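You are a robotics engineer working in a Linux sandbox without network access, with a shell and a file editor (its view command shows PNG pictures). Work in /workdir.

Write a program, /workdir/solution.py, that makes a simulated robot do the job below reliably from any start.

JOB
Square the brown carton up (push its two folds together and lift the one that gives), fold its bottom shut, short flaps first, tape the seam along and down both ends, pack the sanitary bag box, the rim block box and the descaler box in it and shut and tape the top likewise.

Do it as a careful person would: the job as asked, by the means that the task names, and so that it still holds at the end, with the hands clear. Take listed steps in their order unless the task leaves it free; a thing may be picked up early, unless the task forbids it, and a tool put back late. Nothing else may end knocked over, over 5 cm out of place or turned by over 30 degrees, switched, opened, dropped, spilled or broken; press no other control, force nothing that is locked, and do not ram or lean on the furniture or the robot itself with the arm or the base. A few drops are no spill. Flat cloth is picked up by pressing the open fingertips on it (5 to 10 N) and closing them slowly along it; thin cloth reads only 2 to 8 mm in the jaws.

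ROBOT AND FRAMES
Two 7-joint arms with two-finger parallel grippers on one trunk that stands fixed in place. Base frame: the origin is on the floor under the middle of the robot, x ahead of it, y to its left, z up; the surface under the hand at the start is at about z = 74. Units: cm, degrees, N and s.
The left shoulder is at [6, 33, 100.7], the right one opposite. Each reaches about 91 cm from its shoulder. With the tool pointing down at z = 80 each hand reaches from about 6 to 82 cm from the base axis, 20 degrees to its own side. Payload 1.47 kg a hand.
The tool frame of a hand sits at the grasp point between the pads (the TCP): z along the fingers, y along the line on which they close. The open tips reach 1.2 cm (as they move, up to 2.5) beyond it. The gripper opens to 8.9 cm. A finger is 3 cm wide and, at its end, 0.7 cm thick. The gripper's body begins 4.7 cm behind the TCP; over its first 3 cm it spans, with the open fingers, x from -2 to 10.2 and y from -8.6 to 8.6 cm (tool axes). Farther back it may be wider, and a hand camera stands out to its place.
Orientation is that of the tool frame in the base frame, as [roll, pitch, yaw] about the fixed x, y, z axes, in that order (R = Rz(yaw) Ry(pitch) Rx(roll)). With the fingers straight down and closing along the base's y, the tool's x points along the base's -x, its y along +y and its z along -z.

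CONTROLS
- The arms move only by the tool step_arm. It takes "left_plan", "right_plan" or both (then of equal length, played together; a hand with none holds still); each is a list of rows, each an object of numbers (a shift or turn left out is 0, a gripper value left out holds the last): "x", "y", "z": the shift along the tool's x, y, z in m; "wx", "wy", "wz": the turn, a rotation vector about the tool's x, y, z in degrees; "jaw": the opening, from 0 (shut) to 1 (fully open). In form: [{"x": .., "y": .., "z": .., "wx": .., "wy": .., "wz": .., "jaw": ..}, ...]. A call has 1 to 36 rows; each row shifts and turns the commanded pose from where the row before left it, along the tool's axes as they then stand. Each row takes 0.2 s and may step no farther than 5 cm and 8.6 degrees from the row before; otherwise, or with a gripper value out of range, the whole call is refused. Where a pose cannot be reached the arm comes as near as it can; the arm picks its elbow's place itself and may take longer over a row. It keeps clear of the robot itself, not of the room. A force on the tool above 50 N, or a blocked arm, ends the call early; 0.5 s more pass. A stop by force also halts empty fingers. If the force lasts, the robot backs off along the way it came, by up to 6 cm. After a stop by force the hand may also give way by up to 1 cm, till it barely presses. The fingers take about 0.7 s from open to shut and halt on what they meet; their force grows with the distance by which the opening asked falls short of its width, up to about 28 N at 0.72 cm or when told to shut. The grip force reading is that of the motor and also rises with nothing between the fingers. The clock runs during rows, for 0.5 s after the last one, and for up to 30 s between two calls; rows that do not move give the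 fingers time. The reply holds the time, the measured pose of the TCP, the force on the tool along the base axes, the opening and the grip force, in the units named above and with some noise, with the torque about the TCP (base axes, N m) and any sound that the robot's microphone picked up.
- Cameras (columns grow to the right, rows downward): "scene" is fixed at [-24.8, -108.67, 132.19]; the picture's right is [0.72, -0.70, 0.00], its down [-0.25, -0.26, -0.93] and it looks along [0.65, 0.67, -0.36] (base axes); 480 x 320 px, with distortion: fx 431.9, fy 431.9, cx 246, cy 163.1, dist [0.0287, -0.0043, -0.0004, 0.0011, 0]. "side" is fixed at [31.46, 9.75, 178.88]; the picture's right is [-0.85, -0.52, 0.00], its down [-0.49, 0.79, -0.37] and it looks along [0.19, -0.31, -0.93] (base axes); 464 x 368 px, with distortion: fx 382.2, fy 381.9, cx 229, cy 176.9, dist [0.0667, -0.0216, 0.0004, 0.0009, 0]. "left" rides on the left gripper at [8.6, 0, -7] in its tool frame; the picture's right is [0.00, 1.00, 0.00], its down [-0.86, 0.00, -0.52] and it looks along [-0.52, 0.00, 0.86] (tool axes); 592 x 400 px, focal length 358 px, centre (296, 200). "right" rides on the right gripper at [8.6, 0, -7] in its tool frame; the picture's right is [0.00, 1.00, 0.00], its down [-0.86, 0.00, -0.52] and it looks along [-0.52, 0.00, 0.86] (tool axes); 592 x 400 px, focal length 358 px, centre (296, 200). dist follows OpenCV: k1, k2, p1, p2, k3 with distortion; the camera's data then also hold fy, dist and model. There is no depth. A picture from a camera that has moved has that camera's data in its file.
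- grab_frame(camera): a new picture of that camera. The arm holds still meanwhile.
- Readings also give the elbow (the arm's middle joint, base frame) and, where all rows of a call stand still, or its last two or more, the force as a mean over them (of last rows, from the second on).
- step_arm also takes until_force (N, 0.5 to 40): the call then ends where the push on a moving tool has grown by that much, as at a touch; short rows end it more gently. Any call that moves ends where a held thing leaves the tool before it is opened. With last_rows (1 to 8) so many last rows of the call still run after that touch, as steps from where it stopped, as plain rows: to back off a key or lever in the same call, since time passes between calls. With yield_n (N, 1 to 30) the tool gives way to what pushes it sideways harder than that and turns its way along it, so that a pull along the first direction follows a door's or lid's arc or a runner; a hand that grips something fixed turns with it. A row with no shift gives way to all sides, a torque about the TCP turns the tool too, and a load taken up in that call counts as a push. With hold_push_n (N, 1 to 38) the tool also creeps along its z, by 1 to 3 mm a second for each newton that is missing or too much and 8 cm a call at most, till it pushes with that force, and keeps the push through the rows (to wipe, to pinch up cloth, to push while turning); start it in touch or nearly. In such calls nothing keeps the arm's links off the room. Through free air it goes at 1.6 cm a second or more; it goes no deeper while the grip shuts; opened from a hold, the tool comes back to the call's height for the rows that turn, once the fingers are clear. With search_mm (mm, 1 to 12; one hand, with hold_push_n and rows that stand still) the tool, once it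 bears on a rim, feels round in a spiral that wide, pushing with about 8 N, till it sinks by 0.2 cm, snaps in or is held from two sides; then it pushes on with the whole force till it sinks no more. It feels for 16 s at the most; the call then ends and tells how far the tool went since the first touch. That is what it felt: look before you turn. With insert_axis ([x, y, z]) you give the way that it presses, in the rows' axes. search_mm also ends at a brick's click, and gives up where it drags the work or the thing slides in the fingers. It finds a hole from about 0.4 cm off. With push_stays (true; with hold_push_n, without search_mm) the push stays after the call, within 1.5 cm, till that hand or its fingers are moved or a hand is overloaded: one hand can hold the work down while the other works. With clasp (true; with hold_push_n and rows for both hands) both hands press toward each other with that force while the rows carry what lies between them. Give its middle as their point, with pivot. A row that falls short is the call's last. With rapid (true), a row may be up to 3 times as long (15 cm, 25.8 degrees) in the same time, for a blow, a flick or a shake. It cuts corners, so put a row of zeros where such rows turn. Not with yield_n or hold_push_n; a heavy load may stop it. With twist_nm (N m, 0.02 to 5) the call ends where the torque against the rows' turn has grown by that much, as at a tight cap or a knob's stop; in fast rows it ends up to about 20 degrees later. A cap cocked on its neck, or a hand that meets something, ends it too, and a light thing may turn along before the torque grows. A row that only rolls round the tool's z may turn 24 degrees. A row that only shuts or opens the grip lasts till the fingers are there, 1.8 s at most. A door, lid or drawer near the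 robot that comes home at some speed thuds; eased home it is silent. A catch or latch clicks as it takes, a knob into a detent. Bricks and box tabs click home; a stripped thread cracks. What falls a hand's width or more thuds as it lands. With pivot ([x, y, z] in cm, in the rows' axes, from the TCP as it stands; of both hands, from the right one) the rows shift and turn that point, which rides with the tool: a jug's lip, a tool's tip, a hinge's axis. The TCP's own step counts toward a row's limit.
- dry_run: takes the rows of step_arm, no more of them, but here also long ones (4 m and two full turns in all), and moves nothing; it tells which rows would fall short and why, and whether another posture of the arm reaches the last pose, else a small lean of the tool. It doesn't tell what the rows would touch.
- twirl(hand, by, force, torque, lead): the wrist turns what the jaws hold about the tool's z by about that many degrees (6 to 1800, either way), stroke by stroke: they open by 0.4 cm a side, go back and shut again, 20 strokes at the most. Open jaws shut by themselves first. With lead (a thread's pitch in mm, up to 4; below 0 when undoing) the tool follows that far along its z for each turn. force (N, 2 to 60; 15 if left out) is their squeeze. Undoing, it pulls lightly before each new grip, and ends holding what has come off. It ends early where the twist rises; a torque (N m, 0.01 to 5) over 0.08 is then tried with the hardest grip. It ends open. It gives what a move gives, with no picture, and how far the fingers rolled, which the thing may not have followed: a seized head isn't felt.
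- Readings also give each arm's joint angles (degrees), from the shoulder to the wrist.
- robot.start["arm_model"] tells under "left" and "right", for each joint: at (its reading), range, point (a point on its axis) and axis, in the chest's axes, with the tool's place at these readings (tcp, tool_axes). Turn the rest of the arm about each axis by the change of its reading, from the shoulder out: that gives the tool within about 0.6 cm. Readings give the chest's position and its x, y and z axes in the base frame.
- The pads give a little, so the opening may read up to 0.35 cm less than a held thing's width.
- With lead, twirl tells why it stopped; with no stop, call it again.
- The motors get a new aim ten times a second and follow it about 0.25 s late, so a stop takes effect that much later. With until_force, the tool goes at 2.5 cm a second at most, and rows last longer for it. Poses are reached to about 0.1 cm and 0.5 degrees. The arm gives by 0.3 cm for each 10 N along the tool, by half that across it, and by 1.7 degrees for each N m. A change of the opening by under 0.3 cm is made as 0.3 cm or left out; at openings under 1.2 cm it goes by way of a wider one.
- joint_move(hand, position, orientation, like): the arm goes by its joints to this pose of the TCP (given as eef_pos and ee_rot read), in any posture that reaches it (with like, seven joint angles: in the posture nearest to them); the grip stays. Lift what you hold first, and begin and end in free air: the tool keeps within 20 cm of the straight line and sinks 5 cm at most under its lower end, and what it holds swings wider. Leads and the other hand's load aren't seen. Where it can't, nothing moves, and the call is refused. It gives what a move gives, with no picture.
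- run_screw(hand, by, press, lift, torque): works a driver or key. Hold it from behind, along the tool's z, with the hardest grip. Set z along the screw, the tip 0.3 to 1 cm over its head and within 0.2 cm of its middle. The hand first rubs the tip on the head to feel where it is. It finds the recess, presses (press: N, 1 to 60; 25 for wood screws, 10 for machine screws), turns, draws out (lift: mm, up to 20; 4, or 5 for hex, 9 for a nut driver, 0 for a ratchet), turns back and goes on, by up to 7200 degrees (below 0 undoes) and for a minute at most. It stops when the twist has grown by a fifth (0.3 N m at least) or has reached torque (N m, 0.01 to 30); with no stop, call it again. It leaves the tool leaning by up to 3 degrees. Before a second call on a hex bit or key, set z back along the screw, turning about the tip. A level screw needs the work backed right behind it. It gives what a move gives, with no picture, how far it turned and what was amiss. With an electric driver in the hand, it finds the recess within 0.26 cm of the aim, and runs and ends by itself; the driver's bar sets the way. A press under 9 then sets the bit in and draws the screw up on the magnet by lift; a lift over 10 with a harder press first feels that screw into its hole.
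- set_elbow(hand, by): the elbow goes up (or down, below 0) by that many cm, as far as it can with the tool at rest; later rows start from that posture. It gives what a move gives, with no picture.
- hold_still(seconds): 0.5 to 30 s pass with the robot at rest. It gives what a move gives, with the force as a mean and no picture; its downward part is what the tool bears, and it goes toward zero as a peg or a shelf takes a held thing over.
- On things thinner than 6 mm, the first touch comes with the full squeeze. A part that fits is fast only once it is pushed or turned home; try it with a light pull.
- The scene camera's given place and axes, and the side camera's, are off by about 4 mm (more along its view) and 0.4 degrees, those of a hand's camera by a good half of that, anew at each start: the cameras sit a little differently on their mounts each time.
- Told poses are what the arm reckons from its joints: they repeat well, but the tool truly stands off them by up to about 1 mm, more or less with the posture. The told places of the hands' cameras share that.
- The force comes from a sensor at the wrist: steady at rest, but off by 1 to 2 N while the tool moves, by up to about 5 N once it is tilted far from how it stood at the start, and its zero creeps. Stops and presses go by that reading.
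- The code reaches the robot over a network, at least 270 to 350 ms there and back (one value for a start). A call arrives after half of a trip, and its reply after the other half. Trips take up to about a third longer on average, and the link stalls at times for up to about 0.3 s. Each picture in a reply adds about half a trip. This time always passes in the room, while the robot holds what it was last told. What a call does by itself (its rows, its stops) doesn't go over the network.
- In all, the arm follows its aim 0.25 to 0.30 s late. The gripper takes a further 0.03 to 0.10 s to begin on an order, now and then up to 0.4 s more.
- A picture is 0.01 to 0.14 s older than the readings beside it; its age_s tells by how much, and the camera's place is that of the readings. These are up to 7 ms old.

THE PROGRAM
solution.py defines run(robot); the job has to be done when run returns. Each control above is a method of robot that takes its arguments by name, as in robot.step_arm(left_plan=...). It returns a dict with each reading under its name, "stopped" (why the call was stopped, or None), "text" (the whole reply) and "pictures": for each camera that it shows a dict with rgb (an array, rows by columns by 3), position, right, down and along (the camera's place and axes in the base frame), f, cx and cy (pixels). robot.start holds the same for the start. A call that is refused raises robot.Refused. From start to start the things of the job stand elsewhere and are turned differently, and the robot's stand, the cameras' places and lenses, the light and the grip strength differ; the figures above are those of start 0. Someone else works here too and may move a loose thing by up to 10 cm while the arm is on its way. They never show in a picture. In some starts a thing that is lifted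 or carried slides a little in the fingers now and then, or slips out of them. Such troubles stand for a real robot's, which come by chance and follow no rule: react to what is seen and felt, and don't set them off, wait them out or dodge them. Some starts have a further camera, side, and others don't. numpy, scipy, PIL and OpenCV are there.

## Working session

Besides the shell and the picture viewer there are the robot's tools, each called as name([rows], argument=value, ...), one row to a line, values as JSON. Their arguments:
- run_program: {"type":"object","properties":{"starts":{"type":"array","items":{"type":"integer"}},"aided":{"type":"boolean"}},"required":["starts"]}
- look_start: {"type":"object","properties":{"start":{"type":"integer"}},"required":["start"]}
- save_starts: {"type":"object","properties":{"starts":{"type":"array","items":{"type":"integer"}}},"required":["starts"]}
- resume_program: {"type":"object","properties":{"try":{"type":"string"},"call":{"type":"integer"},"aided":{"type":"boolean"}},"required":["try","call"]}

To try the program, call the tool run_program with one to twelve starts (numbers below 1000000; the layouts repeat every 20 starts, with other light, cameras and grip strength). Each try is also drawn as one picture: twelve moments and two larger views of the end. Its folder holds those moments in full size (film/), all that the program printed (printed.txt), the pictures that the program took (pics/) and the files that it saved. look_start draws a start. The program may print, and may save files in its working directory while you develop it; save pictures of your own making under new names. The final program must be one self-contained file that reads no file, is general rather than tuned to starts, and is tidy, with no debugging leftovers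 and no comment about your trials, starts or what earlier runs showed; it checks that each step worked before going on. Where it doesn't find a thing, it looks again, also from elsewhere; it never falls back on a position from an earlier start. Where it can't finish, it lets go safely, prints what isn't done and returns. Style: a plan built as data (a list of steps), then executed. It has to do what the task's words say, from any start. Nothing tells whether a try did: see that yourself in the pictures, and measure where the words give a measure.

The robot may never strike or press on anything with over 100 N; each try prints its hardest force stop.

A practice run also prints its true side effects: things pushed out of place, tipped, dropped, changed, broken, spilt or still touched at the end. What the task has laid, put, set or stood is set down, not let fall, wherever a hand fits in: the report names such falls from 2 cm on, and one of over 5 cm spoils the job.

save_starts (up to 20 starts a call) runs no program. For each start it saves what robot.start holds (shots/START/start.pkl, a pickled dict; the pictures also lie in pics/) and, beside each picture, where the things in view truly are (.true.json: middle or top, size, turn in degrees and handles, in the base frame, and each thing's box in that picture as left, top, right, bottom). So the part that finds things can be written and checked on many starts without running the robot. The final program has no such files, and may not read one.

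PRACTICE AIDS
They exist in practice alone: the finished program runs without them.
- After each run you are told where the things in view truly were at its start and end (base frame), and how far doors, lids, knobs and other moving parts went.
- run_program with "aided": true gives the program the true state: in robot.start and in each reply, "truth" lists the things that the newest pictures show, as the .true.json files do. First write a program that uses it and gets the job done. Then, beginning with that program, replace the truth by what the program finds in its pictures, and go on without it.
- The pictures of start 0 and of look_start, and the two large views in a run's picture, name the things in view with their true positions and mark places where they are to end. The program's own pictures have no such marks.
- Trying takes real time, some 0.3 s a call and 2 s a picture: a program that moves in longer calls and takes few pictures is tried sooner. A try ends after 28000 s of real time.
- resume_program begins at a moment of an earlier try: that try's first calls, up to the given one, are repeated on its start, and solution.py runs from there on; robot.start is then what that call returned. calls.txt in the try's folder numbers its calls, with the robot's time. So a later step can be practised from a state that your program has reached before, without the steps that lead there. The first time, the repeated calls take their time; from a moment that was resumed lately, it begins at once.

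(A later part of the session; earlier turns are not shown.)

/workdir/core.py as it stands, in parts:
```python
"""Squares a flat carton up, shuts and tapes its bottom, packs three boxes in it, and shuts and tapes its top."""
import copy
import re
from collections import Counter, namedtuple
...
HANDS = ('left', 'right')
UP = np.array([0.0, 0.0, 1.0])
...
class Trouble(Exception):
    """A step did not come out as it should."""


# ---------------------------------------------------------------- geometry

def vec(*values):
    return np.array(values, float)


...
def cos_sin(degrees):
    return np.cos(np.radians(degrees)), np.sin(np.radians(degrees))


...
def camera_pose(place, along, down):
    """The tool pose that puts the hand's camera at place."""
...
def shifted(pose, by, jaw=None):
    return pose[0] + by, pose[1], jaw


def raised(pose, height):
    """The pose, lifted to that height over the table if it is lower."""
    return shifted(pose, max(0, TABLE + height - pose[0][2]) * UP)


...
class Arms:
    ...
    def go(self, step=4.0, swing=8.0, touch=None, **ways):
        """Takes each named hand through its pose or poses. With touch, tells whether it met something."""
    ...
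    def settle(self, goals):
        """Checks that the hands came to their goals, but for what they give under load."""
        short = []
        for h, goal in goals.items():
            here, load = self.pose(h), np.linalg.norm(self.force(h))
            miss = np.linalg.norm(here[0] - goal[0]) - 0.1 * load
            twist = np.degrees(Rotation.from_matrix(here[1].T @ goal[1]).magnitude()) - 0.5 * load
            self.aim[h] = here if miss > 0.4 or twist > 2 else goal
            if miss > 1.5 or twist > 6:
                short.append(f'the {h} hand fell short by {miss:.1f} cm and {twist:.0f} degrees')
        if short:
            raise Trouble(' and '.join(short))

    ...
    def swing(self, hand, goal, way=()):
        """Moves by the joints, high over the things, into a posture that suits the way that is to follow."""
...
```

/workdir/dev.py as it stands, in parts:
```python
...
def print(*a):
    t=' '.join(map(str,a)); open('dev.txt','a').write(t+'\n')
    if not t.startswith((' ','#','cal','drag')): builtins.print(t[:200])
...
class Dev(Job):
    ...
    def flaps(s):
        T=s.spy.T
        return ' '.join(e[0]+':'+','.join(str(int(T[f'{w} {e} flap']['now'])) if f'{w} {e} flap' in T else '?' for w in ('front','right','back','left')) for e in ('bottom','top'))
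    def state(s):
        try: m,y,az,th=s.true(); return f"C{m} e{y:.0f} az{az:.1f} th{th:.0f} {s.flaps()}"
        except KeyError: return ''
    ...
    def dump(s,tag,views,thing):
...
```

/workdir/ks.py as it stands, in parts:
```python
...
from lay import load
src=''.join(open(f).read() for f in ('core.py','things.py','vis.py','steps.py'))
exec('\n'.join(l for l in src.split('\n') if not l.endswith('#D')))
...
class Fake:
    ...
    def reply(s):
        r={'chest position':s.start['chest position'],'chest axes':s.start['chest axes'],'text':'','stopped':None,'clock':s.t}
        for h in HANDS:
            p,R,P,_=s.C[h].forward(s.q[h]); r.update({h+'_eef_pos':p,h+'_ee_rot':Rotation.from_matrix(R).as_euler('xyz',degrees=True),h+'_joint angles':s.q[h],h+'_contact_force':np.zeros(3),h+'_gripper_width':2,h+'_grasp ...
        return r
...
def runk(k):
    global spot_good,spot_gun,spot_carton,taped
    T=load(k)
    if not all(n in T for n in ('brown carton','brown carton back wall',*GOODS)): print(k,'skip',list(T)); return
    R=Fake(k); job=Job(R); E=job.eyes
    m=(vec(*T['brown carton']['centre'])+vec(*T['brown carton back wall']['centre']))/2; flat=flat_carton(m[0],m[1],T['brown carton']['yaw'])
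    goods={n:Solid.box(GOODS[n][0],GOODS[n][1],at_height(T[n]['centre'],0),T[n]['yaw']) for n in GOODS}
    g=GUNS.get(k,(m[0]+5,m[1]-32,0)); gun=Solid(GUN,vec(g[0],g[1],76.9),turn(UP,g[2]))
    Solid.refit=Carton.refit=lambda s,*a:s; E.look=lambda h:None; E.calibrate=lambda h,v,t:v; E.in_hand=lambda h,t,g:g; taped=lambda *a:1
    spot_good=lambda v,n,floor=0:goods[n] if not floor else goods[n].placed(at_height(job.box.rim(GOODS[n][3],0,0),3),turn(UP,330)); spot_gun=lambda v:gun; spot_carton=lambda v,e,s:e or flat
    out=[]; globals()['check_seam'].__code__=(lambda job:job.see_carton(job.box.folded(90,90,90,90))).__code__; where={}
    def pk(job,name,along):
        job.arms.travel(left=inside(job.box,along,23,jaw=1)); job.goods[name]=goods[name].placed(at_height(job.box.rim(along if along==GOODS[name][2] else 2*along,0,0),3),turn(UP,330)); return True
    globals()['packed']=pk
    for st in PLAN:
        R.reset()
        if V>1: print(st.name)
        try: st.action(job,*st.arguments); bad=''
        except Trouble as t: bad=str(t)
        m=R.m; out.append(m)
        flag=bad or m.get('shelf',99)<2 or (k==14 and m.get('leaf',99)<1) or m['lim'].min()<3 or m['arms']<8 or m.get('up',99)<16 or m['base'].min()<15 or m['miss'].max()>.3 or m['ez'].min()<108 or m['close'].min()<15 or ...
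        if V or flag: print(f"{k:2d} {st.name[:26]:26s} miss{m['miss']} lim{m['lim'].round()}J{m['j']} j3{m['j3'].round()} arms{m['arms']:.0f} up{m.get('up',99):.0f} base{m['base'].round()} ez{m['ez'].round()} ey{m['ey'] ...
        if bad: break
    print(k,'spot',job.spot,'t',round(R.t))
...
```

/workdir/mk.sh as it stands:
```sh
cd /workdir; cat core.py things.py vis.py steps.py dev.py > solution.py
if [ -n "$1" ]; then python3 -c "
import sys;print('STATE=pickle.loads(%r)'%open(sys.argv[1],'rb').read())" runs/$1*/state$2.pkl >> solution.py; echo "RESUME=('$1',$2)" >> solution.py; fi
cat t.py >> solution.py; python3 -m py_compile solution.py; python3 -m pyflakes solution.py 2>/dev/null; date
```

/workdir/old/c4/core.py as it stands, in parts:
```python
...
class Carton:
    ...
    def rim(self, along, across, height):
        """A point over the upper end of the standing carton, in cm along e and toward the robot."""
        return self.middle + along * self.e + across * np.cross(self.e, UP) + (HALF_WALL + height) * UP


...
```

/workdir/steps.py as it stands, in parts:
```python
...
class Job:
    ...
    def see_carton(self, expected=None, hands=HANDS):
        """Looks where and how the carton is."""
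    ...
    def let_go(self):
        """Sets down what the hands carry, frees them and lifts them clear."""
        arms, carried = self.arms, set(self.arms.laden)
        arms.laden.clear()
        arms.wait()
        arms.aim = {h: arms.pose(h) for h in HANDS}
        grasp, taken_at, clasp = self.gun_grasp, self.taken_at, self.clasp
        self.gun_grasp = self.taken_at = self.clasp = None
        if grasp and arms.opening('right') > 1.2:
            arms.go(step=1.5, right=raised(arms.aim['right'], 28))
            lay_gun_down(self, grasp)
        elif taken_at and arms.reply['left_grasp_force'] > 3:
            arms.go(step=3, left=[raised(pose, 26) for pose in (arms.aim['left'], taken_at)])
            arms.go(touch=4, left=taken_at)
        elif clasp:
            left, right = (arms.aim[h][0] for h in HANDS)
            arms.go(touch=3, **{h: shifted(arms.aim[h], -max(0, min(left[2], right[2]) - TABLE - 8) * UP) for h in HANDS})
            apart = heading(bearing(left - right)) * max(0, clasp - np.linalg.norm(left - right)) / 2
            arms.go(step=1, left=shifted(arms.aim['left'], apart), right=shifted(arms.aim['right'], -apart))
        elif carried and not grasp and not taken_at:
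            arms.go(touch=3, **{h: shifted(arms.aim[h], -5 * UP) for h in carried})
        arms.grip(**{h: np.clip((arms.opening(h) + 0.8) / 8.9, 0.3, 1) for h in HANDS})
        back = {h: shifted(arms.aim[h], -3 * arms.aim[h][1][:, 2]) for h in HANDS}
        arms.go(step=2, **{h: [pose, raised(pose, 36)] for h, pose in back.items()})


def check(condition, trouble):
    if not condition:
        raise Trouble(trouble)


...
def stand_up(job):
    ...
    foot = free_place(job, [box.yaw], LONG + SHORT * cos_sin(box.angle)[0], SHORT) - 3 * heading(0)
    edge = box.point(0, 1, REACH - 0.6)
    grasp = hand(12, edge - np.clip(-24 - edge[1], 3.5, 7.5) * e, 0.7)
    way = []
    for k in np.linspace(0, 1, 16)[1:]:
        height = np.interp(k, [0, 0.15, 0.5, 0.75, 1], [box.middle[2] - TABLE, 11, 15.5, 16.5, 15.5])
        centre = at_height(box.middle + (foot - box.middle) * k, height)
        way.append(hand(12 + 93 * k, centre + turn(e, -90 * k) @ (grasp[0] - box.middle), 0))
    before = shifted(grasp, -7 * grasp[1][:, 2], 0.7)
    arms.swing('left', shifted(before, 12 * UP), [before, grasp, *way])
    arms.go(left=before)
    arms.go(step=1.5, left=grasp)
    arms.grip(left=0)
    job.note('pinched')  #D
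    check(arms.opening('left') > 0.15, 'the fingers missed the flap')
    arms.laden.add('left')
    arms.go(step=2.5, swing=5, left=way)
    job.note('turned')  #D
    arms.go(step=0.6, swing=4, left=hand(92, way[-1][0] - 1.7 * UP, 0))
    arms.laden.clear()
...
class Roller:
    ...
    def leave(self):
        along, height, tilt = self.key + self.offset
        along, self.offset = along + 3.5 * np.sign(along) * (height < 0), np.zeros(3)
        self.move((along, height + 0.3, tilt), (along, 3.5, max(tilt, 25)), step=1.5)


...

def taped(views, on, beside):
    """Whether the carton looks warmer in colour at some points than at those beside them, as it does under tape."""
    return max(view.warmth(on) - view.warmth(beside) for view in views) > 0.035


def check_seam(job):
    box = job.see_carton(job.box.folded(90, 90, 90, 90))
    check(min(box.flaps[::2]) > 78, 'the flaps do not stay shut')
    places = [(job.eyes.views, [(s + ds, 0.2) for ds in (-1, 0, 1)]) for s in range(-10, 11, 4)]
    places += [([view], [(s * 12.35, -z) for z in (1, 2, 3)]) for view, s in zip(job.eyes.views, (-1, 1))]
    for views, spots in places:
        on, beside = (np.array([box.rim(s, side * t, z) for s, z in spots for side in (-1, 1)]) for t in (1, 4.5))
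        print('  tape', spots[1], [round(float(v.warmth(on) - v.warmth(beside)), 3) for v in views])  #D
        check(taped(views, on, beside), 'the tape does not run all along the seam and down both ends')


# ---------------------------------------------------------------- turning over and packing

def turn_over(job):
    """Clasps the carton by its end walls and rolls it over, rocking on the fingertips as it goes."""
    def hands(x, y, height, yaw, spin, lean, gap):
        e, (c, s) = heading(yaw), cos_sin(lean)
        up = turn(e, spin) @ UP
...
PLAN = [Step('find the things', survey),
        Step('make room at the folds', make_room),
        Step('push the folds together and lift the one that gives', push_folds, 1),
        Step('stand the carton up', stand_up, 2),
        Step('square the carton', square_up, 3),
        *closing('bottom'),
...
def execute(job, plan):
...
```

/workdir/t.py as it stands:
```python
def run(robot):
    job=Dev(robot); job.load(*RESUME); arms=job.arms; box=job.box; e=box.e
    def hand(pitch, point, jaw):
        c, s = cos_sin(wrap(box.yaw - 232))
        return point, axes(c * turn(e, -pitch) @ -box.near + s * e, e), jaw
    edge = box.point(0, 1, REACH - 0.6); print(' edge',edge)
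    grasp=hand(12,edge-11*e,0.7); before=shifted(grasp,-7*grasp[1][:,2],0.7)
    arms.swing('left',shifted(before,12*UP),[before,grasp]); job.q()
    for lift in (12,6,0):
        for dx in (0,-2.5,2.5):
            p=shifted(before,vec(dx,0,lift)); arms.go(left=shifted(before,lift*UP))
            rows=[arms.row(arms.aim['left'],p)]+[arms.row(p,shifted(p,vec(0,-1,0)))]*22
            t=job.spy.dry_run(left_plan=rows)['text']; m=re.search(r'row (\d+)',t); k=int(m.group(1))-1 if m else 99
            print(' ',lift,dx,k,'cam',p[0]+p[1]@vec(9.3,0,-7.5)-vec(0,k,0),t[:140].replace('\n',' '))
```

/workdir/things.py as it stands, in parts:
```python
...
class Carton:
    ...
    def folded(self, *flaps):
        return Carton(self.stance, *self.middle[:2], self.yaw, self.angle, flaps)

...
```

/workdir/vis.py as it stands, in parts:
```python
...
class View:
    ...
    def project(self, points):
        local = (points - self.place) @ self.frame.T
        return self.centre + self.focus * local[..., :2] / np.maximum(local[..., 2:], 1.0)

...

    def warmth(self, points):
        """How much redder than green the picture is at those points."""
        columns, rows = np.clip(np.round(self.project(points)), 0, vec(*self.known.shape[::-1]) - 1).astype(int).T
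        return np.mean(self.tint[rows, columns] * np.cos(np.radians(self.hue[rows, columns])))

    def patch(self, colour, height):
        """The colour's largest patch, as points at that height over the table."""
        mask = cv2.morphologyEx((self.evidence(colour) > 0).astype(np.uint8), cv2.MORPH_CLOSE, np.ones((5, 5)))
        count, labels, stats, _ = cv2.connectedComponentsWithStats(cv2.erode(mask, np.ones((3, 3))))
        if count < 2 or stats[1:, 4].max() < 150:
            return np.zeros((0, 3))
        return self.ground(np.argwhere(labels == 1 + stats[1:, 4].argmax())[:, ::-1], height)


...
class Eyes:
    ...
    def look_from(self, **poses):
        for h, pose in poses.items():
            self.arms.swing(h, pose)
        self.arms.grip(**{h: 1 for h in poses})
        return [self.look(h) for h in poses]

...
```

View /workdir/v/a.png

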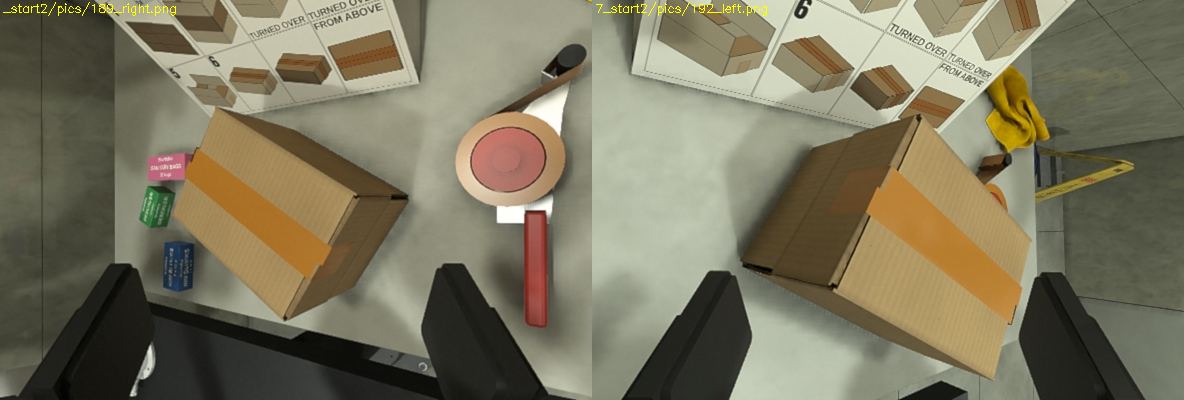

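```bash
cd /workdir; tail -3 runs/057_start2/printed.txt | cut -c1-200; python3 - <<'EOF'
s=open('steps.py').read()
def rep(a,b,cnt=1):
    global s
    assert s.count(a)>=1,a[:60]
    s=s.replace(a,b,cnt)
a=s.index("def taped(views"); b=s.index("# ---------------------------------------------------------------- turning over")
s=s[:a]+'''def check_seam(job):
    """Looks whether the flaps stay shut, and whether the tape's colour shows along the seam and down both ends."""
    box = job.see_carton(job.box.folded(90, 90, 90, 90))
    check(min(box.flaps[::2]) > 78, 'the flaps do not stay shut')
    places = {h: box.rim(32 * s, -8 * s, 22) for h, s in zip(HANDS, (-1, 1))}
    ends = job.eyes.look_from(**{h: camera_pose(p, box.rim(0, 0, -7) - p, vec(-1, 0, 0)) for h, p in places.items()})
    job.dump('ends', ends, box)  #D
    stretches = [(ends + job.eyes.views, [(s + ds, 0.2) for ds in (-1, 0, 1)]) for s in range(-10, 11, 4)]
    stretches += [([view], [(s * 12.35, -z) for z in (1.5, 2.5, 3.5)]) for view, s in zip(ends, (-1, 1))]
    for views, spots in stretches:
        on, beside = (np.array([box.rim(s, side * t, z) for s, z in spots for side in (-1, 1)]) for t in (1, 4.5))
        contrast = max(np.linalg.norm(view.colour(on) - view.colour(beside)) for view in views)
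        print('  tape', spots[1], round(contrast, 2))  #D
        check(contrast > 0.08, 'the tape does not run all along the seam and down both ends')


'''+s[b:]
rep('''    arms.swing('left', shifted(before, 12 * UP), [before, grasp, *way])
    arms.go(left=before)
''','''    aside = shifted(before, -10 * e, 0.7)
    arms.swing('left', shifted(aside, 14 * UP), [aside, before, grasp, *way])
    arms.go(left=[shifted(aside, 2 * UP, 0.7), before])
''')
rep("before = shifted(grasp, -7 * grasp[1][:, 2], 0.7)","before = shifted(grasp, -6.5 * grasp[1][:, 2], 0.7)")
rep('''        arms.go(step=2, **{h: [pose, raised(pose, 36)] for h, pose in back.items()})''','''        with contextlib.suppress(OutOfReach):
            arms.go(step=2, **{h: [pose, raised(pose, 36)] for h, pose in back.items()})''')
rep('''        along, height, tilt = self.key + self.offset
''','''        along, height, tilt = (self.key + self.offset).tolist()
''')
open('steps.py','w').write(s)
s=open('vis.py').read()
a=s.index("    def warmth("); b=s.index("    def patch(")
s=s[:a]+'''    def colour(self, points):
        """The mean colour at those points, as a vector whose direction is the hue and whose length is the tint."""
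        columns, rows = np.clip(np.round(self.project(points)), 0, vec(*self.known.shape[::-1]) - 1).astype(int).T
        return np.mean(self.tint[rows, columns] * cos_sin(self.hue[rows, columns]), 1)

'''+s[b:]
open('vis.py','w').write(s)
s=open('core.py').read()
rep("import copy\n","import contextlib\nimport copy\n")
rep('''    """A step did not come out as it should."""
''','''    """A step did not come out as it should."""


class OutOfReach(Trouble):
    """A hand fell short of its goal."""
''')
rep("raise Trouble(' and '.join(short))","raise OutOfReach(' and '.join(short))")
open('core.py','w').write(s)
s=open('ks.py').read()
rep("(lambda job:job.see_carton(job.box.folded(90,90,90,90)))","(lambda job:(job.see_carton(job.box.folded(90,90,90,90)),job.eyes.look_from(**{h:camera_pose(job.box.rim(32*s,-8*s,22),job.box.rim(0,0,-7)-job.box.rim(32*s,-8*s,22),vec(-1,0,0)) for h,s in zip(HANDS,(-1,1))})))")
open('ks.py','w').write(s)
open('t.py','w').write('''def run(robot):
    job=Dev(robot); execute(job,PLAN); print('t',round(job.arms.reply['clock']),job.state())
''')
EOF
cp t.py t_full.py; for k in 13 14; do python3 ks.py 1 $k | grep -E "stand|check|turn" | sed 's/j3\[[^]]*\] //; s/ey\[[^]]*\] //; s/ez\[[^]]*\] //; s/reach\[[^]]*\] //;s/miss\[0. 0.\] //; s/  */ /g; s/\.\]/]/g; s/\. / /g' | cut -c1-150; done; sh mk.sh
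```

```text
  File "solution.py", line 270, in settle
    raise Trouble(' and '.join(short))
<run_path>.Trouble: the right hand fell short by 2.5 cm and 11 degrees
13 stand the carton up lim[33 73]J[4, 4] arms15 up15 base[11 43] close[30 48] dev8,4 sh13.9 lf16.5 
13 check the bottom seam lim[46 31]J[4, 4] arms28 up28 base[29 29] close[37 29] dev4,0 sh15.2 lf17.5 
13 turn the carton over lim[34 0]J[7, 1] arms29 up47 base[37 22] close[37 22] dev13,12 sh11.9 lf0.1 
13 check the top seam lim[41 22]J[4, 4] arms28 up28 base[28 25] close[34 25] dev5,0 sh15.2 lf12.6 
14 stand the carton up lim[10 57]J[4, 4] arms17 up18 base[17 39] close[19 41] dev7,0 sh16.4 lf18.5 
14 check the bottom seam lim[42 30]J[4, 4] arms27 up27 base[28 27] close[35 29] dev4,0 sh20.9 lf19.0 
14 turn the carton over lim[32 0]J[7, 1] arms29 up45 base[36 19] close[37 19] dev14,13 sh12.9 lf2.3 
14 check the top seam lim[37 21]J[4, 4] arms27 up27 base[27 24] close[32 24] dev5,0 sh20.9 lf14.6 
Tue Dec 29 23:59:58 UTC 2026
```

```bash
cd /workdir; python3 - <<'EOF'
s=open('steps.py').read()
def rep(a,b,cnt=1):
    global s
    assert s.count(a)>=1,a[:60]
    s=s.replace(a,b,cnt)
rep('''    box = job.see_carton(job.box.folded(90, 90, 90, 90))
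    check(min(box.flaps[::2]) > 78, 'the flaps do not stay shut')
    places = {h: box.rim(32 * s, -8 * s, 22) for h, s in zip(HANDS, (-1, 1))}
    ends = job.eyes.look_from(**{h: camera_pose(p, box.rim(0, 0, -7) - p, vec(-1, 0, 0)) for h, p in places.items()})
''','''    box = job.box
    places = {'left': box.rim(-31, 8, 22), 'right': box.rim(31, -14, 22)}
    ends = job.eyes.look_from(**{h: camera_pose(p, box.rim(0, 0, -7) - p, vec(-1, 0, 0)) for h, p in places.items()})
    box = job.see_carton(box.folded(90, 90, 90, 90))
    check(min(box.flaps[::2]) > 78, 'the flaps do not stay shut')
''')
rep("aside = shifted(before, -10 * e, 0.7)","aside = shifted(before, min(0, grasp[0][1] + 19) * e, 0.7)")
open('steps.py','w').write(s)
s=open('ks.py').read()
a=s.index("globals()['check_seam'].__code__"); b=s.index("; where={}")
s=s[:a]+"pass"+s[b:]
rep("E.look=lambda h:None;","E.look=lambda h:type('V',(),{'colour':lambda s,p:vec(0,0)})();")
open('ks.py','w').write(s)
EOF
for k in 13 14; do python3 ks.py 1 $k | grep -E "stand|check|turn" | sed 's/j3\[[^]]*\] //; s/ey\[[^]]*\] //; s/ez\[[^]]*\] //; s/reach\[[^]]*\] //;s/miss\[0. 0.\] //; s/  */ /g; s/\.\]/]/g; s/\. / /g' | cut -c1-150; done; python3 ks.py 2 14 | grep -A7 "^check the bottom"; sh mk.sh
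```

```text
13 stand the carton up lim[35 73]J[4, 4] arms15 up15 base[11 43] close[31 48] dev7,4 sh13.9 lf16.5 
13 check the bottom seam lim[46 43]J[4, 4] arms28 up28 base[29 35] close[37 35] dev5,2 sh15.2 lf17.9 
13 turn the carton over lim[34 19]J[7, 4] arms29 up39 base[37 23] close[37 23] dev1,0 sh11.0 lf0.1 
13 check the top seam lim[41 35]J[4, 4] arms28 up28 base[28 31] close[34 31] dev7,3 sh15.2 lf13.1 
14 stand the carton up lim[30 57]J[4, 4] arms17 up18 base[17 39] close[29 41] dev9,0 sh16.4 lf18.5 
14 check the bottom seam lim[42 41]J[4, 4] arms27 up27 base[28 32] close[34 34] dev6,2 sh20.9 lf19.5 
14 turn the carton over lim[32 15]J[7, 4] arms29 up40 base[37 21] close[37 21] dev1,0 sh12.4 lf2.3 
14 check the top seam lim[37 33]J[4, 4] arms27 up27 base[27 30] close[32 30] dev7,3 sh20.9 lf15.1 
check the bottom seam
      swing left [ 32 -24   0 139  52  31   2] dev6 sink2 sh20.9 lf19.5
      swing right [-63 -29   0 140  53  95 -55] dev1 sink0 sh22.1 lf19.5
      a27 m0.0 sh24.4 lf19.5 [ 32 -24   0 139  52  31   2] [-63 -29   0 140  53  95 -55] 1 look_from check_seam
      swing left [ 39 -35   0 132   7  40  45] dev1 sink0 sh20.9 lf20.5
      swing right [-48 -28   0 118  43  93 -38] dev0 sink0 sh21.0 lf29.7
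      a27 m0.0 sh21.0 lf29.7 [ 39 -35   0 132   7  40  45] [-48 -28   0 118  43  93 -38] 1 look_from seek
14 check the bottom seam      miss[0. 0.] lim[42. 41.]J[4, 4] j3[1. 0.] arms27 up27 base[28. 32.] ez[128. 127.] ey[41. 26.] reach[39. 44.] close[34. 34.] dev6,2 sh20.9 lf19.5 
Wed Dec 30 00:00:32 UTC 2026
```

run_program(starts=[13,29,12,15,17,36], aided=true)

```text
start 13: the program ran to its end; ended at 821 s after 381 calls; force stops 0; side effects: none; picture: runs/061_start13/film.png
truly, at the start (base frame, cm): brown carton middle [45.5, -21.5, 74.2], turned -90.0 degrees; sanitary bag box middle [60.5, 6.5, 75.4], turned -143.0 degrees; brown carton inside top [41.0, -21.5, 82.8], turned -90.0 degrees; rim block box middle [32.8, 2.8, 76.0], turned 46.0 degrees; descaler box middle [46.7, -0.1, 76.3], turned -132.0 degrees; brown carton left bottom flap middle [36.5, -18.0, 74.9], turned to 0.0 degrees (shut 90.0, open 0.0); brown carton front bottom flap middle [36.1, -21.5, 74.2], turned to 0.0 degrees (shut 90.0, open 0.0); brown carton left wall middle [45.5, -18.0, 74.9], turned to 2.0 degrees (shut 90.0, open 0.0); brown carton back bottom flap middle [36.1, -38.5, 75.2], turned to 0.0 degrees (shut 90.0, open 0.0); brown carton back wall middle [45.5, -38.5, 75.2], turned to 178.0 degrees (shut 90.0, open 0.0); brown carton left top flap middle [54.5, -18.0, 74.9], turned to 0.0 degrees (shut 90.0, open 0.0); brown carton front top flap middle [54.9, -21.5, 74.2], turned to 0.0 degrees (shut 90.0, open 0.0); brown carton right bottom flap middle [36.5, -42.0, 74.5], turned to -0.0 degrees (shut 90.0, open 0.0); brown carton right wall middle [45.5, -42.0, 74.5], turned to 2.0 degrees (shut 90.0, open 0.0); brown carton back top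 flap middle [54.9, -38.5, 75.2], turned to 0.0 degrees (shut 90.0, open 0.0); brown carton right top flap middle [54.5, -42.0, 74.5], turned to -0.0 degrees (shut 90.0, open 0.0)
truly, at the end (base frame, cm): brown carton middle [51.5, -25.9, 79.2], turned -120.0 degrees; sanitary bag box middle [47.7, -14.6, 76.1], turned 149.0 degrees; brown carton inside top [44.0, -21.6, 74.8], turned -120.0 degrees; rim block box middle [39.6, -28.7, 76.7], turned -30.0 degrees; descaler box middle [43.6, -21.4, 76.6], turned 150.0 degrees; brown carton left top flap middle [48.0, -15.0, 83.9], turned to 90.0 degrees (shut 90.0, open 0.0); brown carton back top flap middle [40.0, -19.8, 84.3], turned to 90.3 degrees (shut 90.0, open 0.0); brown carton left wall middle [50.0, -11.2, 79.2], turned to 88.3 degrees (shut 90.0, open 0.0); brown carton front top flap middle [47.8, -23.7, 84.3], turned to 90.2 degrees (shut 90.0, open 0.0); brown carton back wall middle [36.3, -17.6, 79.2], turned to 91.7 degrees (shut 90.0, open 0.0); brown carton right top flap middle [39.9, -28.5, 83.9], turned to 90.0 degrees (shut 90.0, open 0.0); brown carton left bottom flap middle [48.0, -15.0, 74.5], turned to 89.7 degrees (shut 90.0, open 0.0); brown carton back bottom flap middle [40.0, -19.8, 74.2], turned to 90.0 degrees (shut 90.0, open 0.0); brown carton right wall middle [37.8, -32.3, 79.2], turned to 88.3 degrees (shut 90.0, open 0.0); brown carton front bottom flap middle [47.8, -23.7, 74.2], turned to 90.0 degrees (shut 90.0, open 0.0)
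truly, parts that move: brown carton left bottom flap turns from 90 (shut) to 0 (open) degrees: 0 at the start, -0.4 to 116 on the way, 89.7 at the end; brown carton front bottom flap turns from 90 (shut) to 0 (open) degrees: 0 at the start, 0 to 90.3 on the way, 90 at the end; brown carton left wall turns from 90 (shut) to 0 (open) degrees: 2 at the start, 2 to 135 on the way, 88.3 at the end; brown carton back bottom flap turns from 90 (shut) to 0 (open) degrees: 0 at the start, -7.7 to 90.3 on the way, 90 at the end; brown carton back wall turns from 90 (shut) to 0 (open) degrees: 178 at the start, 45 to 178 on the way, 91.7 at the end; brown carton left top flap turns from 90 (shut) to 0 (open) degrees: 0 at the start, -0.3 to 117.5 on the way, 90 at the end; brown carton front top flap turns from 90 (shut) to 0 (open) degrees: 0 at the start, -50.4 to 90.3 on the way, 90.2 at the end; brown carton right bottom flap turns from 90 (shut) to 0 (open) degrees: -0 at the start, -0.1 to 118.4 on the way, 89.7 at the end
Could not pack the descaler box: a move was stopped: stopped in row 8 (left hand): the held thing left the tool; the commanded pose is now the measured one.
Could not pack the descaler box: the fingers met something at the descaler box.
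The carton is packed, shut and taped.
t 820 C[ 43.9 -21.8  79.2] e241 az1.0 th88 b:90,89,90,89 t:90,90,90,90

start 29: the program ran to its end; ended at 923 s after 404 calls; force stops 0; side effects: none; picture: runs/061_start29/film.png
truly, at the start (base frame, cm): brown carton middle [42.9, -20.4, 74.2], turned -101.0 degrees; sanitary bag box middle [60.0, 4.9, 75.4], turned 159.0 degrees; brown carton inside top [38.5, -19.6, 82.8], turned -101.0 degrees; rim block box middle [34.3, 7.2, 76.0], turned 123.0 degrees; descaler box middle [48.5, 3.6, 76.3], turned -96.0 degrees; brown carton back wall middle [39.7, -37.1, 75.2], turned to 178.0 degrees (shut 90.0, open 0.0); brown carton left wall middle [43.6, -17.0, 74.9], turned to 2.0 degrees (shut 90.0, open 0.0); brown carton back bottom flap middle [30.5, -35.3, 75.2], turned to 0.0 degrees (shut 90.0, open 0.0); brown carton left bottom flap middle [34.8, -15.3, 74.9], turned to 0.0 degrees (shut 90.0, open 0.0); brown carton front bottom flap middle [33.7, -18.7, 74.2], turned to 0.0 degrees (shut 90.0, open 0.0); brown carton right wall middle [39.0, -40.6, 74.5], turned to 2.0 degrees (shut 90.0, open 0.0); brown carton right bottom flap middle [30.2, -38.9, 74.5], turned to -0.0 degrees (shut 90.0, open 0.0); brown carton left top flap middle [52.4, -18.7, 74.9], turned to 0.0 degrees (shut 90.0, open 0.0); brown carton back top flap middle [48.9, -38.9, 75.2], turned to 0.0 degrees (shut 90.0, open 0.0); brown carton front top flap middle [52.1, -22.2, 74.2], turned to 0.0 degrees (shut 90.0, open 0.0); brown carton right top flap middle [47.9, -42.3, 74.5], turned to -0.0 degrees (shut 90.0, open 0.0)
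truly, at the end (base frame, cm): brown carton middle [51.4, -24.6, 79.2], turned -121.0 degrees; sanitary bag box middle [47.9, -13.4, 76.1], turned 149.0 degrees; brown carton inside top [43.9, -20.2, 74.8], turned -121.0 degrees; rim block box middle [39.4, -27.1, 76.7], turned 151.0 degrees; brown carton right top flap middle [39.7, -27.1, 83.9], turned to 90.0 degrees (shut 90.0, open 0.0); brown carton left top flap middle [47.9, -13.7, 83.9], turned to 90.0 degrees (shut 90.0, open 0.0); brown carton back top flap middle [40.0, -18.4, 84.3], turned to 90.3 degrees (shut 90.0, open 0.0); brown carton front top flap middle [47.7, -22.4, 84.3], turned to 90.2 degrees (shut 90.0, open 0.0); brown carton right wall middle [37.6, -30.9, 79.2], turned to 88.4 degrees (shut 90.0, open 0.0); brown carton left wall middle [50.0, -9.9, 79.2], turned to 88.4 degrees (shut 90.0, open 0.0); brown carton back wall middle [36.2, -16.2, 79.2], turned to 91.6 degrees (shut 90.0, open 0.0)
truly, parts that move: brown carton back wall turns from 90 (shut) to 0 (open) degrees: 178 at the start, 45 to 178 on the way, 91.6 at the end; brown carton left wall turns from 90 (shut) to 0 (open) degrees: 2 at the start, 2 to 135 on the way, 88.4 at the end; brown carton back bottom flap turns from 90 (shut) to 0 (open) degrees: 0 at the start, -8 to 90.3 on the way, 90 at the end; brown carton left bottom flap turns from 90 (shut) to 0 (open) degrees: 0 at the start, -0.6 to 116.7 on the way, 89.7 at the end; brown carton front bottom flap turns from 90 (shut) to 0 (open) degrees: 0 at the start, 0 to 90.3 on the way, 90 at the end; brown carton right wall turns from 90 (shut) to 0 (open) degrees: 2 at the start, 2 to 135 on the way, 88.4 at the end; brown carton right bottom flap turns from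 90 (shut) to 0 (open) degrees: -0 at the start, -0.3 to 120.7 on the way, 89.7 at the end; brown carton left top flap turns from 90 (shut) to 0 (open) degrees: 0 at the start, -0.5 to 116.5 on the way, 90 at the end
Could not pack the sanitary bag box: a move was stopped: stopped in row 8 (left hand): the held thing left the tool; the commanded pose is now the measured one.
Could not pack the sanitary bag box: a move was stopped: stopped in row 8 (left hand): the held thing left the tool; the commanded pose is now the measured one.
Could not pack the descaler box: the fingers missed the descaler box.
The carton is packed, shut and taped.
t 922 C[ 43.8 -20.4  79.2] e240 az1.0 th88 b:90,89,90,89 t:90,90,90,90

start 12: the program ran to its end; ended at 812 s after 340 calls; force stops 0; side effects: none; picture: runs/061_start12/film.png
truly, at the start (base frame, cm): brown carton middle [45.5, -1.5, 74.2], turned -90.0 degrees; sanitary bag box middle [56.5, 24.0, 75.4], turned -90.0 degrees; brown carton inside top [41.0, -1.5, 82.8], turned -90.0 degrees; rim block box middle [34.8, 18.9, 76.0], turned -103.0 degrees; descaler box middle [47.7, 21.2, 76.3], turned -54.0 degrees; brown carton back wall middle [45.5, -18.5, 75.2], turned to 178.0 degrees (shut 90.0, open 0.0); brown carton back bottom flap middle [36.1, -18.5, 75.2], turned to 0.0 degrees (shut 90.0, open 0.0); brown carton right wall middle [45.5, -22.0, 74.5], turned to 2.0 degrees (shut 90.0, open 0.0); brown carton back top flap middle [54.9, -18.5, 75.2], turned to 0.0 degrees (shut 90.0, open 0.0); brown carton right bottom flap middle [36.5, -22.0, 74.5], turned to -0.0 degrees (shut 90.0, open 0.0); brown carton right top flap middle [54.5, -22.0, 74.5], turned to -0.0 degrees (shut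 90.0, open 0.0); brown carton front bottom flap middle [36.1, -1.5, 74.2], turned to 0.0 degrees (shut 90.0, open 0.0); brown carton left wall middle [45.5, 2.0, 74.9], turned to 2.0 degrees (shut 90.0, open 0.0); brown carton front top flap middle [54.9, -1.5, 74.2], turned to 0.0 degrees (shut 90.0, open 0.0); brown carton left bottom flap middle [36.5, 2.0, 74.9], turned to 0.0 degrees (shut 90.0, open 0.0); brown carton left top flap middle [54.5, 2.0, 74.9], turned to 0.0 degrees (shut 90.0, open 0.0)
truly, at the end (base frame, cm): brown carton middle [51.4, -23.5, 79.2], turned -120.0 degrees; sanitary bag box middle [47.9, -12.1, 76.1], turned -31.0 degrees; brown carton inside top [43.9, -19.2, 74.8], turned -120.0 degrees; rim block box middle [39.8, -25.9, 76.7], turned -30.0 degrees; descaler box middle [43.8, -19.0, 76.6], turned -30.0 degrees; brown carton right top flap middle [39.8, -26.2, 83.9], turned to 90.0 degrees (shut 90.0, open 0.0); brown carton left top flap middle [47.8, -12.7, 83.9], turned to 90.0 degrees (shut 90.0, open 0.0); brown carton front top flap middle [47.7, -21.4, 84.3], turned to 90.2 degrees (shut 90.0, open 0.0); brown carton back top flap middle [39.9, -17.4, 84.3], turned to 90.3 degrees (shut 90.0, open 0.0); brown carton right wall middle [37.7, -30.0, 79.2], turned to 88.3 degrees (shut 90.0, open 0.0); brown carton left wall middle [49.9, -8.9, 79.2], turned to 88.3 degrees (shut 90.0, open 0.0); red tape gun middle [50.3, -42.4, 76.9], turned 0.0 degrees; brown carton back wall middle [36.1, -15.3, 79.2], turned to 91.7 degrees (shut 90.0, open 0.0)
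truly, parts that move: brown carton back wall turns from 90 (shut) to 0 (open) degrees: 178 at the start, 45 to 178 on the way, 91.7 at the end; brown carton back bottom flap turns from 90 (shut) to 0 (open) degrees: 0 at the start, -7.9 to 90.3 on the way, 90 at the end; brown carton right wall turns from 90 (shut) to 0 (open) degrees: 2 at the start, 2 to 135 on the way, 88.3 at the end; brown carton back top flap turns from 90 (shut) to 0 (open) degrees: 0 at the start, -48.2 to 90.3 on the way, 90.3 at the end; brown carton right bottom flap turns from 90 (shut) to 0 (open) degrees: -0 at the start, -0 to 120.4 on the way, 89.7 at the end; brown carton right top flap turns from 90 (shut) to 0 (open) degrees: -0 at the start, -0 to 118.1 on the way, 90 at the end; brown carton front bottom flap turns from 90 (shut) to 0 (open) degrees: 0 at the start, -1.3 to 90.3 on the way, 90 at the end; brown carton left wall turns from 90 (shut) to 0 (open) degrees: 2 at the start, 2 to 135 on the way, 88.3 at the end
The carton is packed, shut and taped.
t 811 C[ 43.8 -19.4  79.2] e241 az1.0 th88 b:90,89,90,89 t:90,90,90,90

start 15: the program ran to its end; ended at 524 s after 235 calls; force stops 0; side effects: none; picture: runs/061_start15/film.png
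truly, at the start (base frame, cm): brown carton middle [45.5, -21.5, 74.2], turned -90.0 degrees; sanitary bag box middle [58.2, -0.6, 75.4], turned -40.0 degrees; brown carton inside top [41.0, -21.5, 82.8], turned -90.0 degrees; rim block box middle [38.3, 3.2, 76.0], turned -113.0 degrees; descaler box middle [46.5, 3.0, 76.3], turned -90.0 degrees; brown carton back wall middle [45.5, -38.5, 75.2], turned to 178.0 degrees (shut 90.0, open 0.0); brown carton back top flap middle [54.9, -38.5, 75.2], turned to 0.0 degrees (shut 90.0, open 0.0); brown carton right wall middle [45.5, -42.0, 74.5], turned to 2.0 degrees (shut 90.0, open 0.0); brown carton right top flap middle [54.5, -42.0, 74.5], turned to -0.0 degrees (shut 90.0, open 0.0); brown carton back bottom flap middle [36.1, -38.5, 75.2], turned to 0.0 degrees (shut 90.0, open 0.0); brown carton front top flap middle [54.9, -21.5, 74.2], turned to 0.0 degrees (shut 90.0, open 0.0); brown carton left wall middle [45.5, -18.0, 74.9], turned to 2.0 degrees (shut 90.0, open 0.0); brown carton right bottom flap middle [36.5, -42.0, 74.5], turned to -0.0 degrees (shut 90.0, open 0.0); brown carton left top flap middle [54.5, -18.0, 74.9], turned to 0.0 degrees (shut 90.0, open 0.0); brown carton front bottom flap middle [36.1, -21.5, 74.2], turned to 0.0 degrees (shut 90.0, open 0.0); carton leaflet middle [75.5, -30.0, 87.3], turned -90.0 degrees
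truly, at the end (base frame, cm): brown carton middle [42.6, -19.9, 74.2], turned -117.0 degrees; sanitary bag box middle [58.2, -0.6, 75.4], turned -40.0 degrees; rim block box middle [38.3, 3.2, 76.0], turned -113.0 degrees; descaler box middle [46.5, 3.0, 76.3], turned -90.0 degrees; brown carton back wall middle [42.3, -20.5, 91.5], turned to 92.3 degrees (shut 90.0, open 0.0); brown carton back bottom flap middle [37.8, -18.2, 87.2], turned to 90.1 degrees (shut 90.0, open 0.0); brown carton left bottom flap middle [41.9, -11.1, 82.7], turned to 89.9 degrees (shut 90.0, open 0.0); brown carton back top flap middle [50.7, -24.8, 91.6], turned to -0.6 degrees (shut 90.0, open 0.0); brown carton left wall middle [48.0, -9.4, 82.9], turned to 87.7 degrees (shut 90.0, open 0.0); brown carton right top flap middle [45.0, -35.0, 82.8], turned to 1.4 degrees (shut 90.0, open 0.0); brown carton right wall middle [36.9, -31.0, 82.9], turned to 87.7 degrees (shut 90.0, open 0.0); brown carton left top flap middle [56.0, -13.5, 82.9], turned to 1.4 degrees (shut 90.0, open 0.0); brown carton right bottom flap middle [34.7, -25.1, 83.0], turned to 89.9 degrees (shut 90.0, open 0.0); brown carton front bottom flap middle [38.1, -17.6, 78.5], turned to 90.1 degrees (shut 90.0, open 0.0)
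truly, parts that move: brown carton back wall turns from 90 (shut) to 0 (open) degrees: 178 at the start, 45 to 178 on the way, 92.3 at the end; brown carton back top flap turns from 90 (shut) to 0 (open) degrees: 0 at the start, -1 to 5 on the way, -0.6 at the end; brown carton right wall turns from 90 (shut) to 0 (open) degrees: 2 at the start, 2 to 135 on the way, 87.7 at the end; brown carton right top flap turns from 90 (shut) to 0 (open) degrees: -0 at the start, -0 to 2.3 on the way, 1.4 at the end; brown carton back bottom flap turns from 90 (shut) to 0 (open) degrees: 0 at the start, -8 to 90.3 on the way, 90.1 at the end; brown carton front top flap turns from 90 (shut) to 0 (open) degrees: 0 at the start, -1.8 to 2.3 on the way, 1.2 at the end; brown carton left wall turns from 90 (shut) to 0 (open) degrees: 2 at the start, 2 to 135 on the way, 87.7 at the end; brown carton right bottom flap turns from 90 (shut) to 0 (open) degrees: -0 at the start, -0.3 to 119.3 on the way, 89.9 at the end
Could not spread the long flaps: the long flaps are still in the way.
Could not let go: a move was stopped: stopped in row 3 (left hand): the arm was blocked (forearm on something outside); the commanded pose is now the measured one.
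Could not spread the long flaps: the long flaps are still in the way.
Could not let go: a move was stopped: stopped in row 3 (left hand): the arm was blocked (forearm on something outside); the commanded pose is now the measured one.
Could not spread the long flaps: the long flaps are still in the way.
Could not let go: a move was stopped: stopped in row 3 (left hand): the arm was blocked (forearm on something outside); the commanded pose is now the measured one.
Not done: spread the long flaps; pack the sanitary bag box; push the sanitary bag box aside; pack the rim block box; push the rim block box aside; pack the descaler box; fold the short top flaps in; f
t 524 C[ 42.5 -20.2  82.8] e243 az-0.0 th88 b:90,89,90,89 t:1,1,0,1

start 17: the program ran to its end; ended at 793 s after 340 calls; force stops 0; side effects: none; picture: runs/061_start17/film.png
truly, at the start (base frame, cm): brown carton middle [40.7, -15.8, 74.2], turned -90.0 degrees; sanitary bag box middle [51.5, 14.0, 75.4], turned -90.0 degrees; brown carton inside top [36.2, -15.8, 82.8], turned -90.0 degrees; rim block box middle [34.3, 8.1, 76.0], turned 82.0 degrees; descaler box middle [41.5, 13.0, 76.3], turned -90.0 degrees; brown carton back top flap middle [50.2, -32.7, 75.2], turned to 0.0 degrees (shut 90.0, open 0.0); brown carton back wall middle [40.8, -32.7, 75.2], turned to 178.0 degrees (shut 90.0, open 0.0); brown carton right wall middle [40.8, -36.3, 74.5], turned to 2.0 degrees (shut 90.0, open 0.0); brown carton front top flap middle [50.1, -15.7, 74.2], turned to 0.0 degrees (shut 90.0, open 0.0); brown carton back bottom flap middle [31.4, -32.8, 75.2], turned to 0.0 degrees (shut 90.0, open 0.0); carton leaflet middle [70.5, -20.0, 87.3], turned -90.0 degrees; brown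 carton right bottom flap middle [31.8, -36.3, 74.5], turned to -0.0 degrees (shut 90.0, open 0.0); brown carton left top flap middle [49.7, -12.2, 74.9], turned to 0.0 degrees (shut 90.0, open 0.0); brown carton left wall middle [40.7, -12.2, 74.9], turned to 2.0 degrees (shut 90.0, open 0.0); red tape gun middle [45.5, -52.9, 76.9], turned 0.0 degrees; brown carton front bottom flap middle [31.3, -15.8, 74.2], turned to 0.0 degrees (shut 90.0, open 0.0)
truly, at the end (base frame, cm): brown carton middle [50.5, -24.6, 79.2], turned -122.0 degrees; sanitary bag box middle [47.5, -13.5, 76.1], turned -34.0 degrees; brown carton inside top [43.1, -20.0, 74.8], turned -122.0 degrees; rim block box middle [38.9, -27.1, 76.7], turned 151.0 degrees; descaler box middle [43.0, -20.1, 76.6], turned -32.0 degrees; brown carton right top flap middle [38.8, -26.8, 83.9], turned to 90.0 degrees (shut 90.0, open 0.0); brown carton left top flap middle [47.2, -13.5, 83.9], turned to 90.0 degrees (shut 90.0, open 0.0); brown carton back top flap middle [39.2, -18.1, 84.3], turned to 90.3 degrees (shut 90.0, open 0.0); brown carton front top flap middle [46.8, -22.3, 84.3], turned to 90.2 degrees (shut 90.0, open 0.0); brown carton right wall middle [36.6, -30.6, 79.2], turned to 88.5 degrees (shut 90.0, open 0.0); brown carton left wall middle [49.4, -9.8, 79.2], turned to 88.5 degrees (shut 90.0, open 0.0); red tape gun middle [45.4, -53.0, 76.9], turned 0.0 degrees; brown carton back wall middle [35.5, -15.8, 79.2], turned to 91.5 degrees (shut 90.0, open 0.0)
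truly, parts that move: brown carton back top flap turns from 90 (shut) to 0 (open) degrees: 0 at the start, -48 to 90.3 on the way, 90.3 at the end; brown carton back wall turns from 90 (shut) to 0 (open) degrees: 178 at the start, 45 to 178 on the way, 91.5 at the end; brown carton right wall turns from 90 (shut) to 0 (open) degrees: 2 at the start, 2 to 135 on the way, 88.5 at the end; brown carton front top flap turns from 90 (shut) to 0 (open) degrees: 0 at the start, -49 to 90.3 on the way, 90.2 at the end; brown carton back bottom flap turns from 90 (shut) to 0 (open) degrees: 0 at the start, -8 to 90.3 on the way, 90 at the end; brown carton right bottom flap turns from 90 (shut) to 0 (open) degrees: -0 at the start, -0.8 to 118.7 on the way, 89.7 at the end; brown carton left top flap turns from 90 (shut) to 0 (open) degrees: 0 at the start, -0.1 to 118.2 on the way, 90 at the end; brown carton left wall turns from 90 (shut) to 0 (open) degrees: 2 at the start, 2 to 135 on the way, 88.5 at the end
The carton is packed, shut and taped.
t 792 C[ 43.  -20.2  79.2] e239 az1.0 th88 b:90,89,90,89 t:90,90,90,90

start 36: the program ran to its end; ended at 767 s after 339 calls; force stops 0; side effects: none; picture: runs/061_start36/film.png
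truly, at the start (base frame, cm): brown carton middle [45.6, -15.7, 74.2], turned -53.0 degrees; sanitary bag box middle [63.4, 8.9, 75.4], turned -72.0 degrees; brown carton inside top [42.0, -18.3, 82.8], turned -53.0 degrees; rim block box middle [38.1, 8.8, 76.0], turned 109.0 degrees; descaler box middle [49.7, 10.8, 76.3], turned 111.0 degrees; brown carton back wall middle [55.8, -29.3, 75.2], turned to 178.0 degrees (shut 90.0, open 0.0); brown carton back bottom flap middle [48.2, -34.9, 75.2], turned to 0.0 degrees (shut 90.0, open 0.0); brown carton right bottom flap middle [50.7, -37.5, 74.5], turned to -0.0 degrees (shut 90.0, open 0.0); brown carton back top flap middle [63.3, -23.6, 75.2], turned to 0.0 degrees (shut 90.0, open 0.0); brown carton left top flap middle [50.7, -7.5, 74.9], turned to 0.0 degrees (shut 90.0, open 0.0); brown carton front bottom flap middle [38.1, -21.3, 74.2], turned to 0.0 degrees (shut 90.0, open 0.0); carton leaflet middle [84.8, -32.1, 87.3], turned -89.0 degrees; red tape gun middle [55.1, -62.0, 76.9], turned 20.0 degrees; brown carton left wall middle [43.5, -12.9, 74.9], turned to 2.0 degrees (shut 90.0, open 0.0); brown carton front top flap middle [53.1, -10.0, 74.2], turned to 0.0 degrees (shut 90.0, open 0.0); brown carton left bottom flap middle [36.3, -18.2, 74.9], turned to 0.0 degrees (shut 90.0, open 0.0)
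truly, at the end (base frame, cm): brown carton middle [51.9, -25.1, 79.2], turned -122.0 degrees; sanitary bag box middle [48.3, -13.5, 76.1], turned -33.0 degrees; brown carton inside top [44.6, -20.5, 74.8], turned -122.0 degrees; rim block box middle [39.7, -27.2, 76.7], turned 150.0 degrees; descaler box middle [43.9, -20.4, 76.6], turned 148.0 degrees; brown carton right top flap middle [40.2, -27.3, 83.9], turned to 90.0 degrees (shut 90.0, open 0.0); brown carton left top flap middle [48.7, -14.1, 83.9], turned to 90.0 degrees (shut 90.0, open 0.0); brown carton back top flap middle [40.6, -18.6, 84.3], turned to 90.3 degrees (shut 90.0, open 0.0); brown carton front top flap middle [48.2, -22.8, 84.3], turned to 90.2 degrees (shut 90.0, open 0.0); brown carton right wall middle [38.0, -31.0, 79.2], turned to 88.3 degrees (shut 90.0, open 0.0); brown carton left wall middle [50.9, -10.4, 79.2], turned to 88.3 degrees (shut 90.0, open 0.0); brown carton back wall middle [36.9, -16.3, 79.2], turned to 91.7 degrees (shut 90.0, open 0.0)
truly, parts that move: brown carton back wall turns from 90 (shut) to 0 (open) degrees: 178 at the start, 45 to 178 on the way, 91.7 at the end; brown carton back bottom flap turns from 90 (shut) to 0 (open) degrees: 0 at the start, -7.9 to 90.3 on the way, 90 at the end; brown carton right bottom flap turns from 90 (shut) to 0 (open) degrees: -0 at the start, -0 to 121.2 on the way, 89.7 at the end; brown carton back top flap turns from 90 (shut) to 0 (open) degrees: 0 at the start, -46.4 to 90.3 on the way, 90.3 at the end; brown carton left top flap turns from 90 (shut) to 0 (open) degrees: 0 at the start, -0.6 to 115 on the way, 90 at the end; brown carton front bottom flap turns from 90 (shut) to 0 (open) degrees: 0 at the start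, -0.9 to 90.3 on the way, 90 at the end; brown carton left wall turns from 90 (shut) to 0 (open) degrees: 2 at the start, 2 to 135 on the way, 88.3 at the end; brown carton front top flap turns from 90 (shut) to 0 (open) degrees: 0 at the start, -49.3 to 90.3 on the way, 90.2 at the end
The carton is packed, shut and taped.
t 766 C[ 44.4 -20.7  79.2] e239 az1.0 th88 b:90,89,90,89 t:90,90,90,90
```

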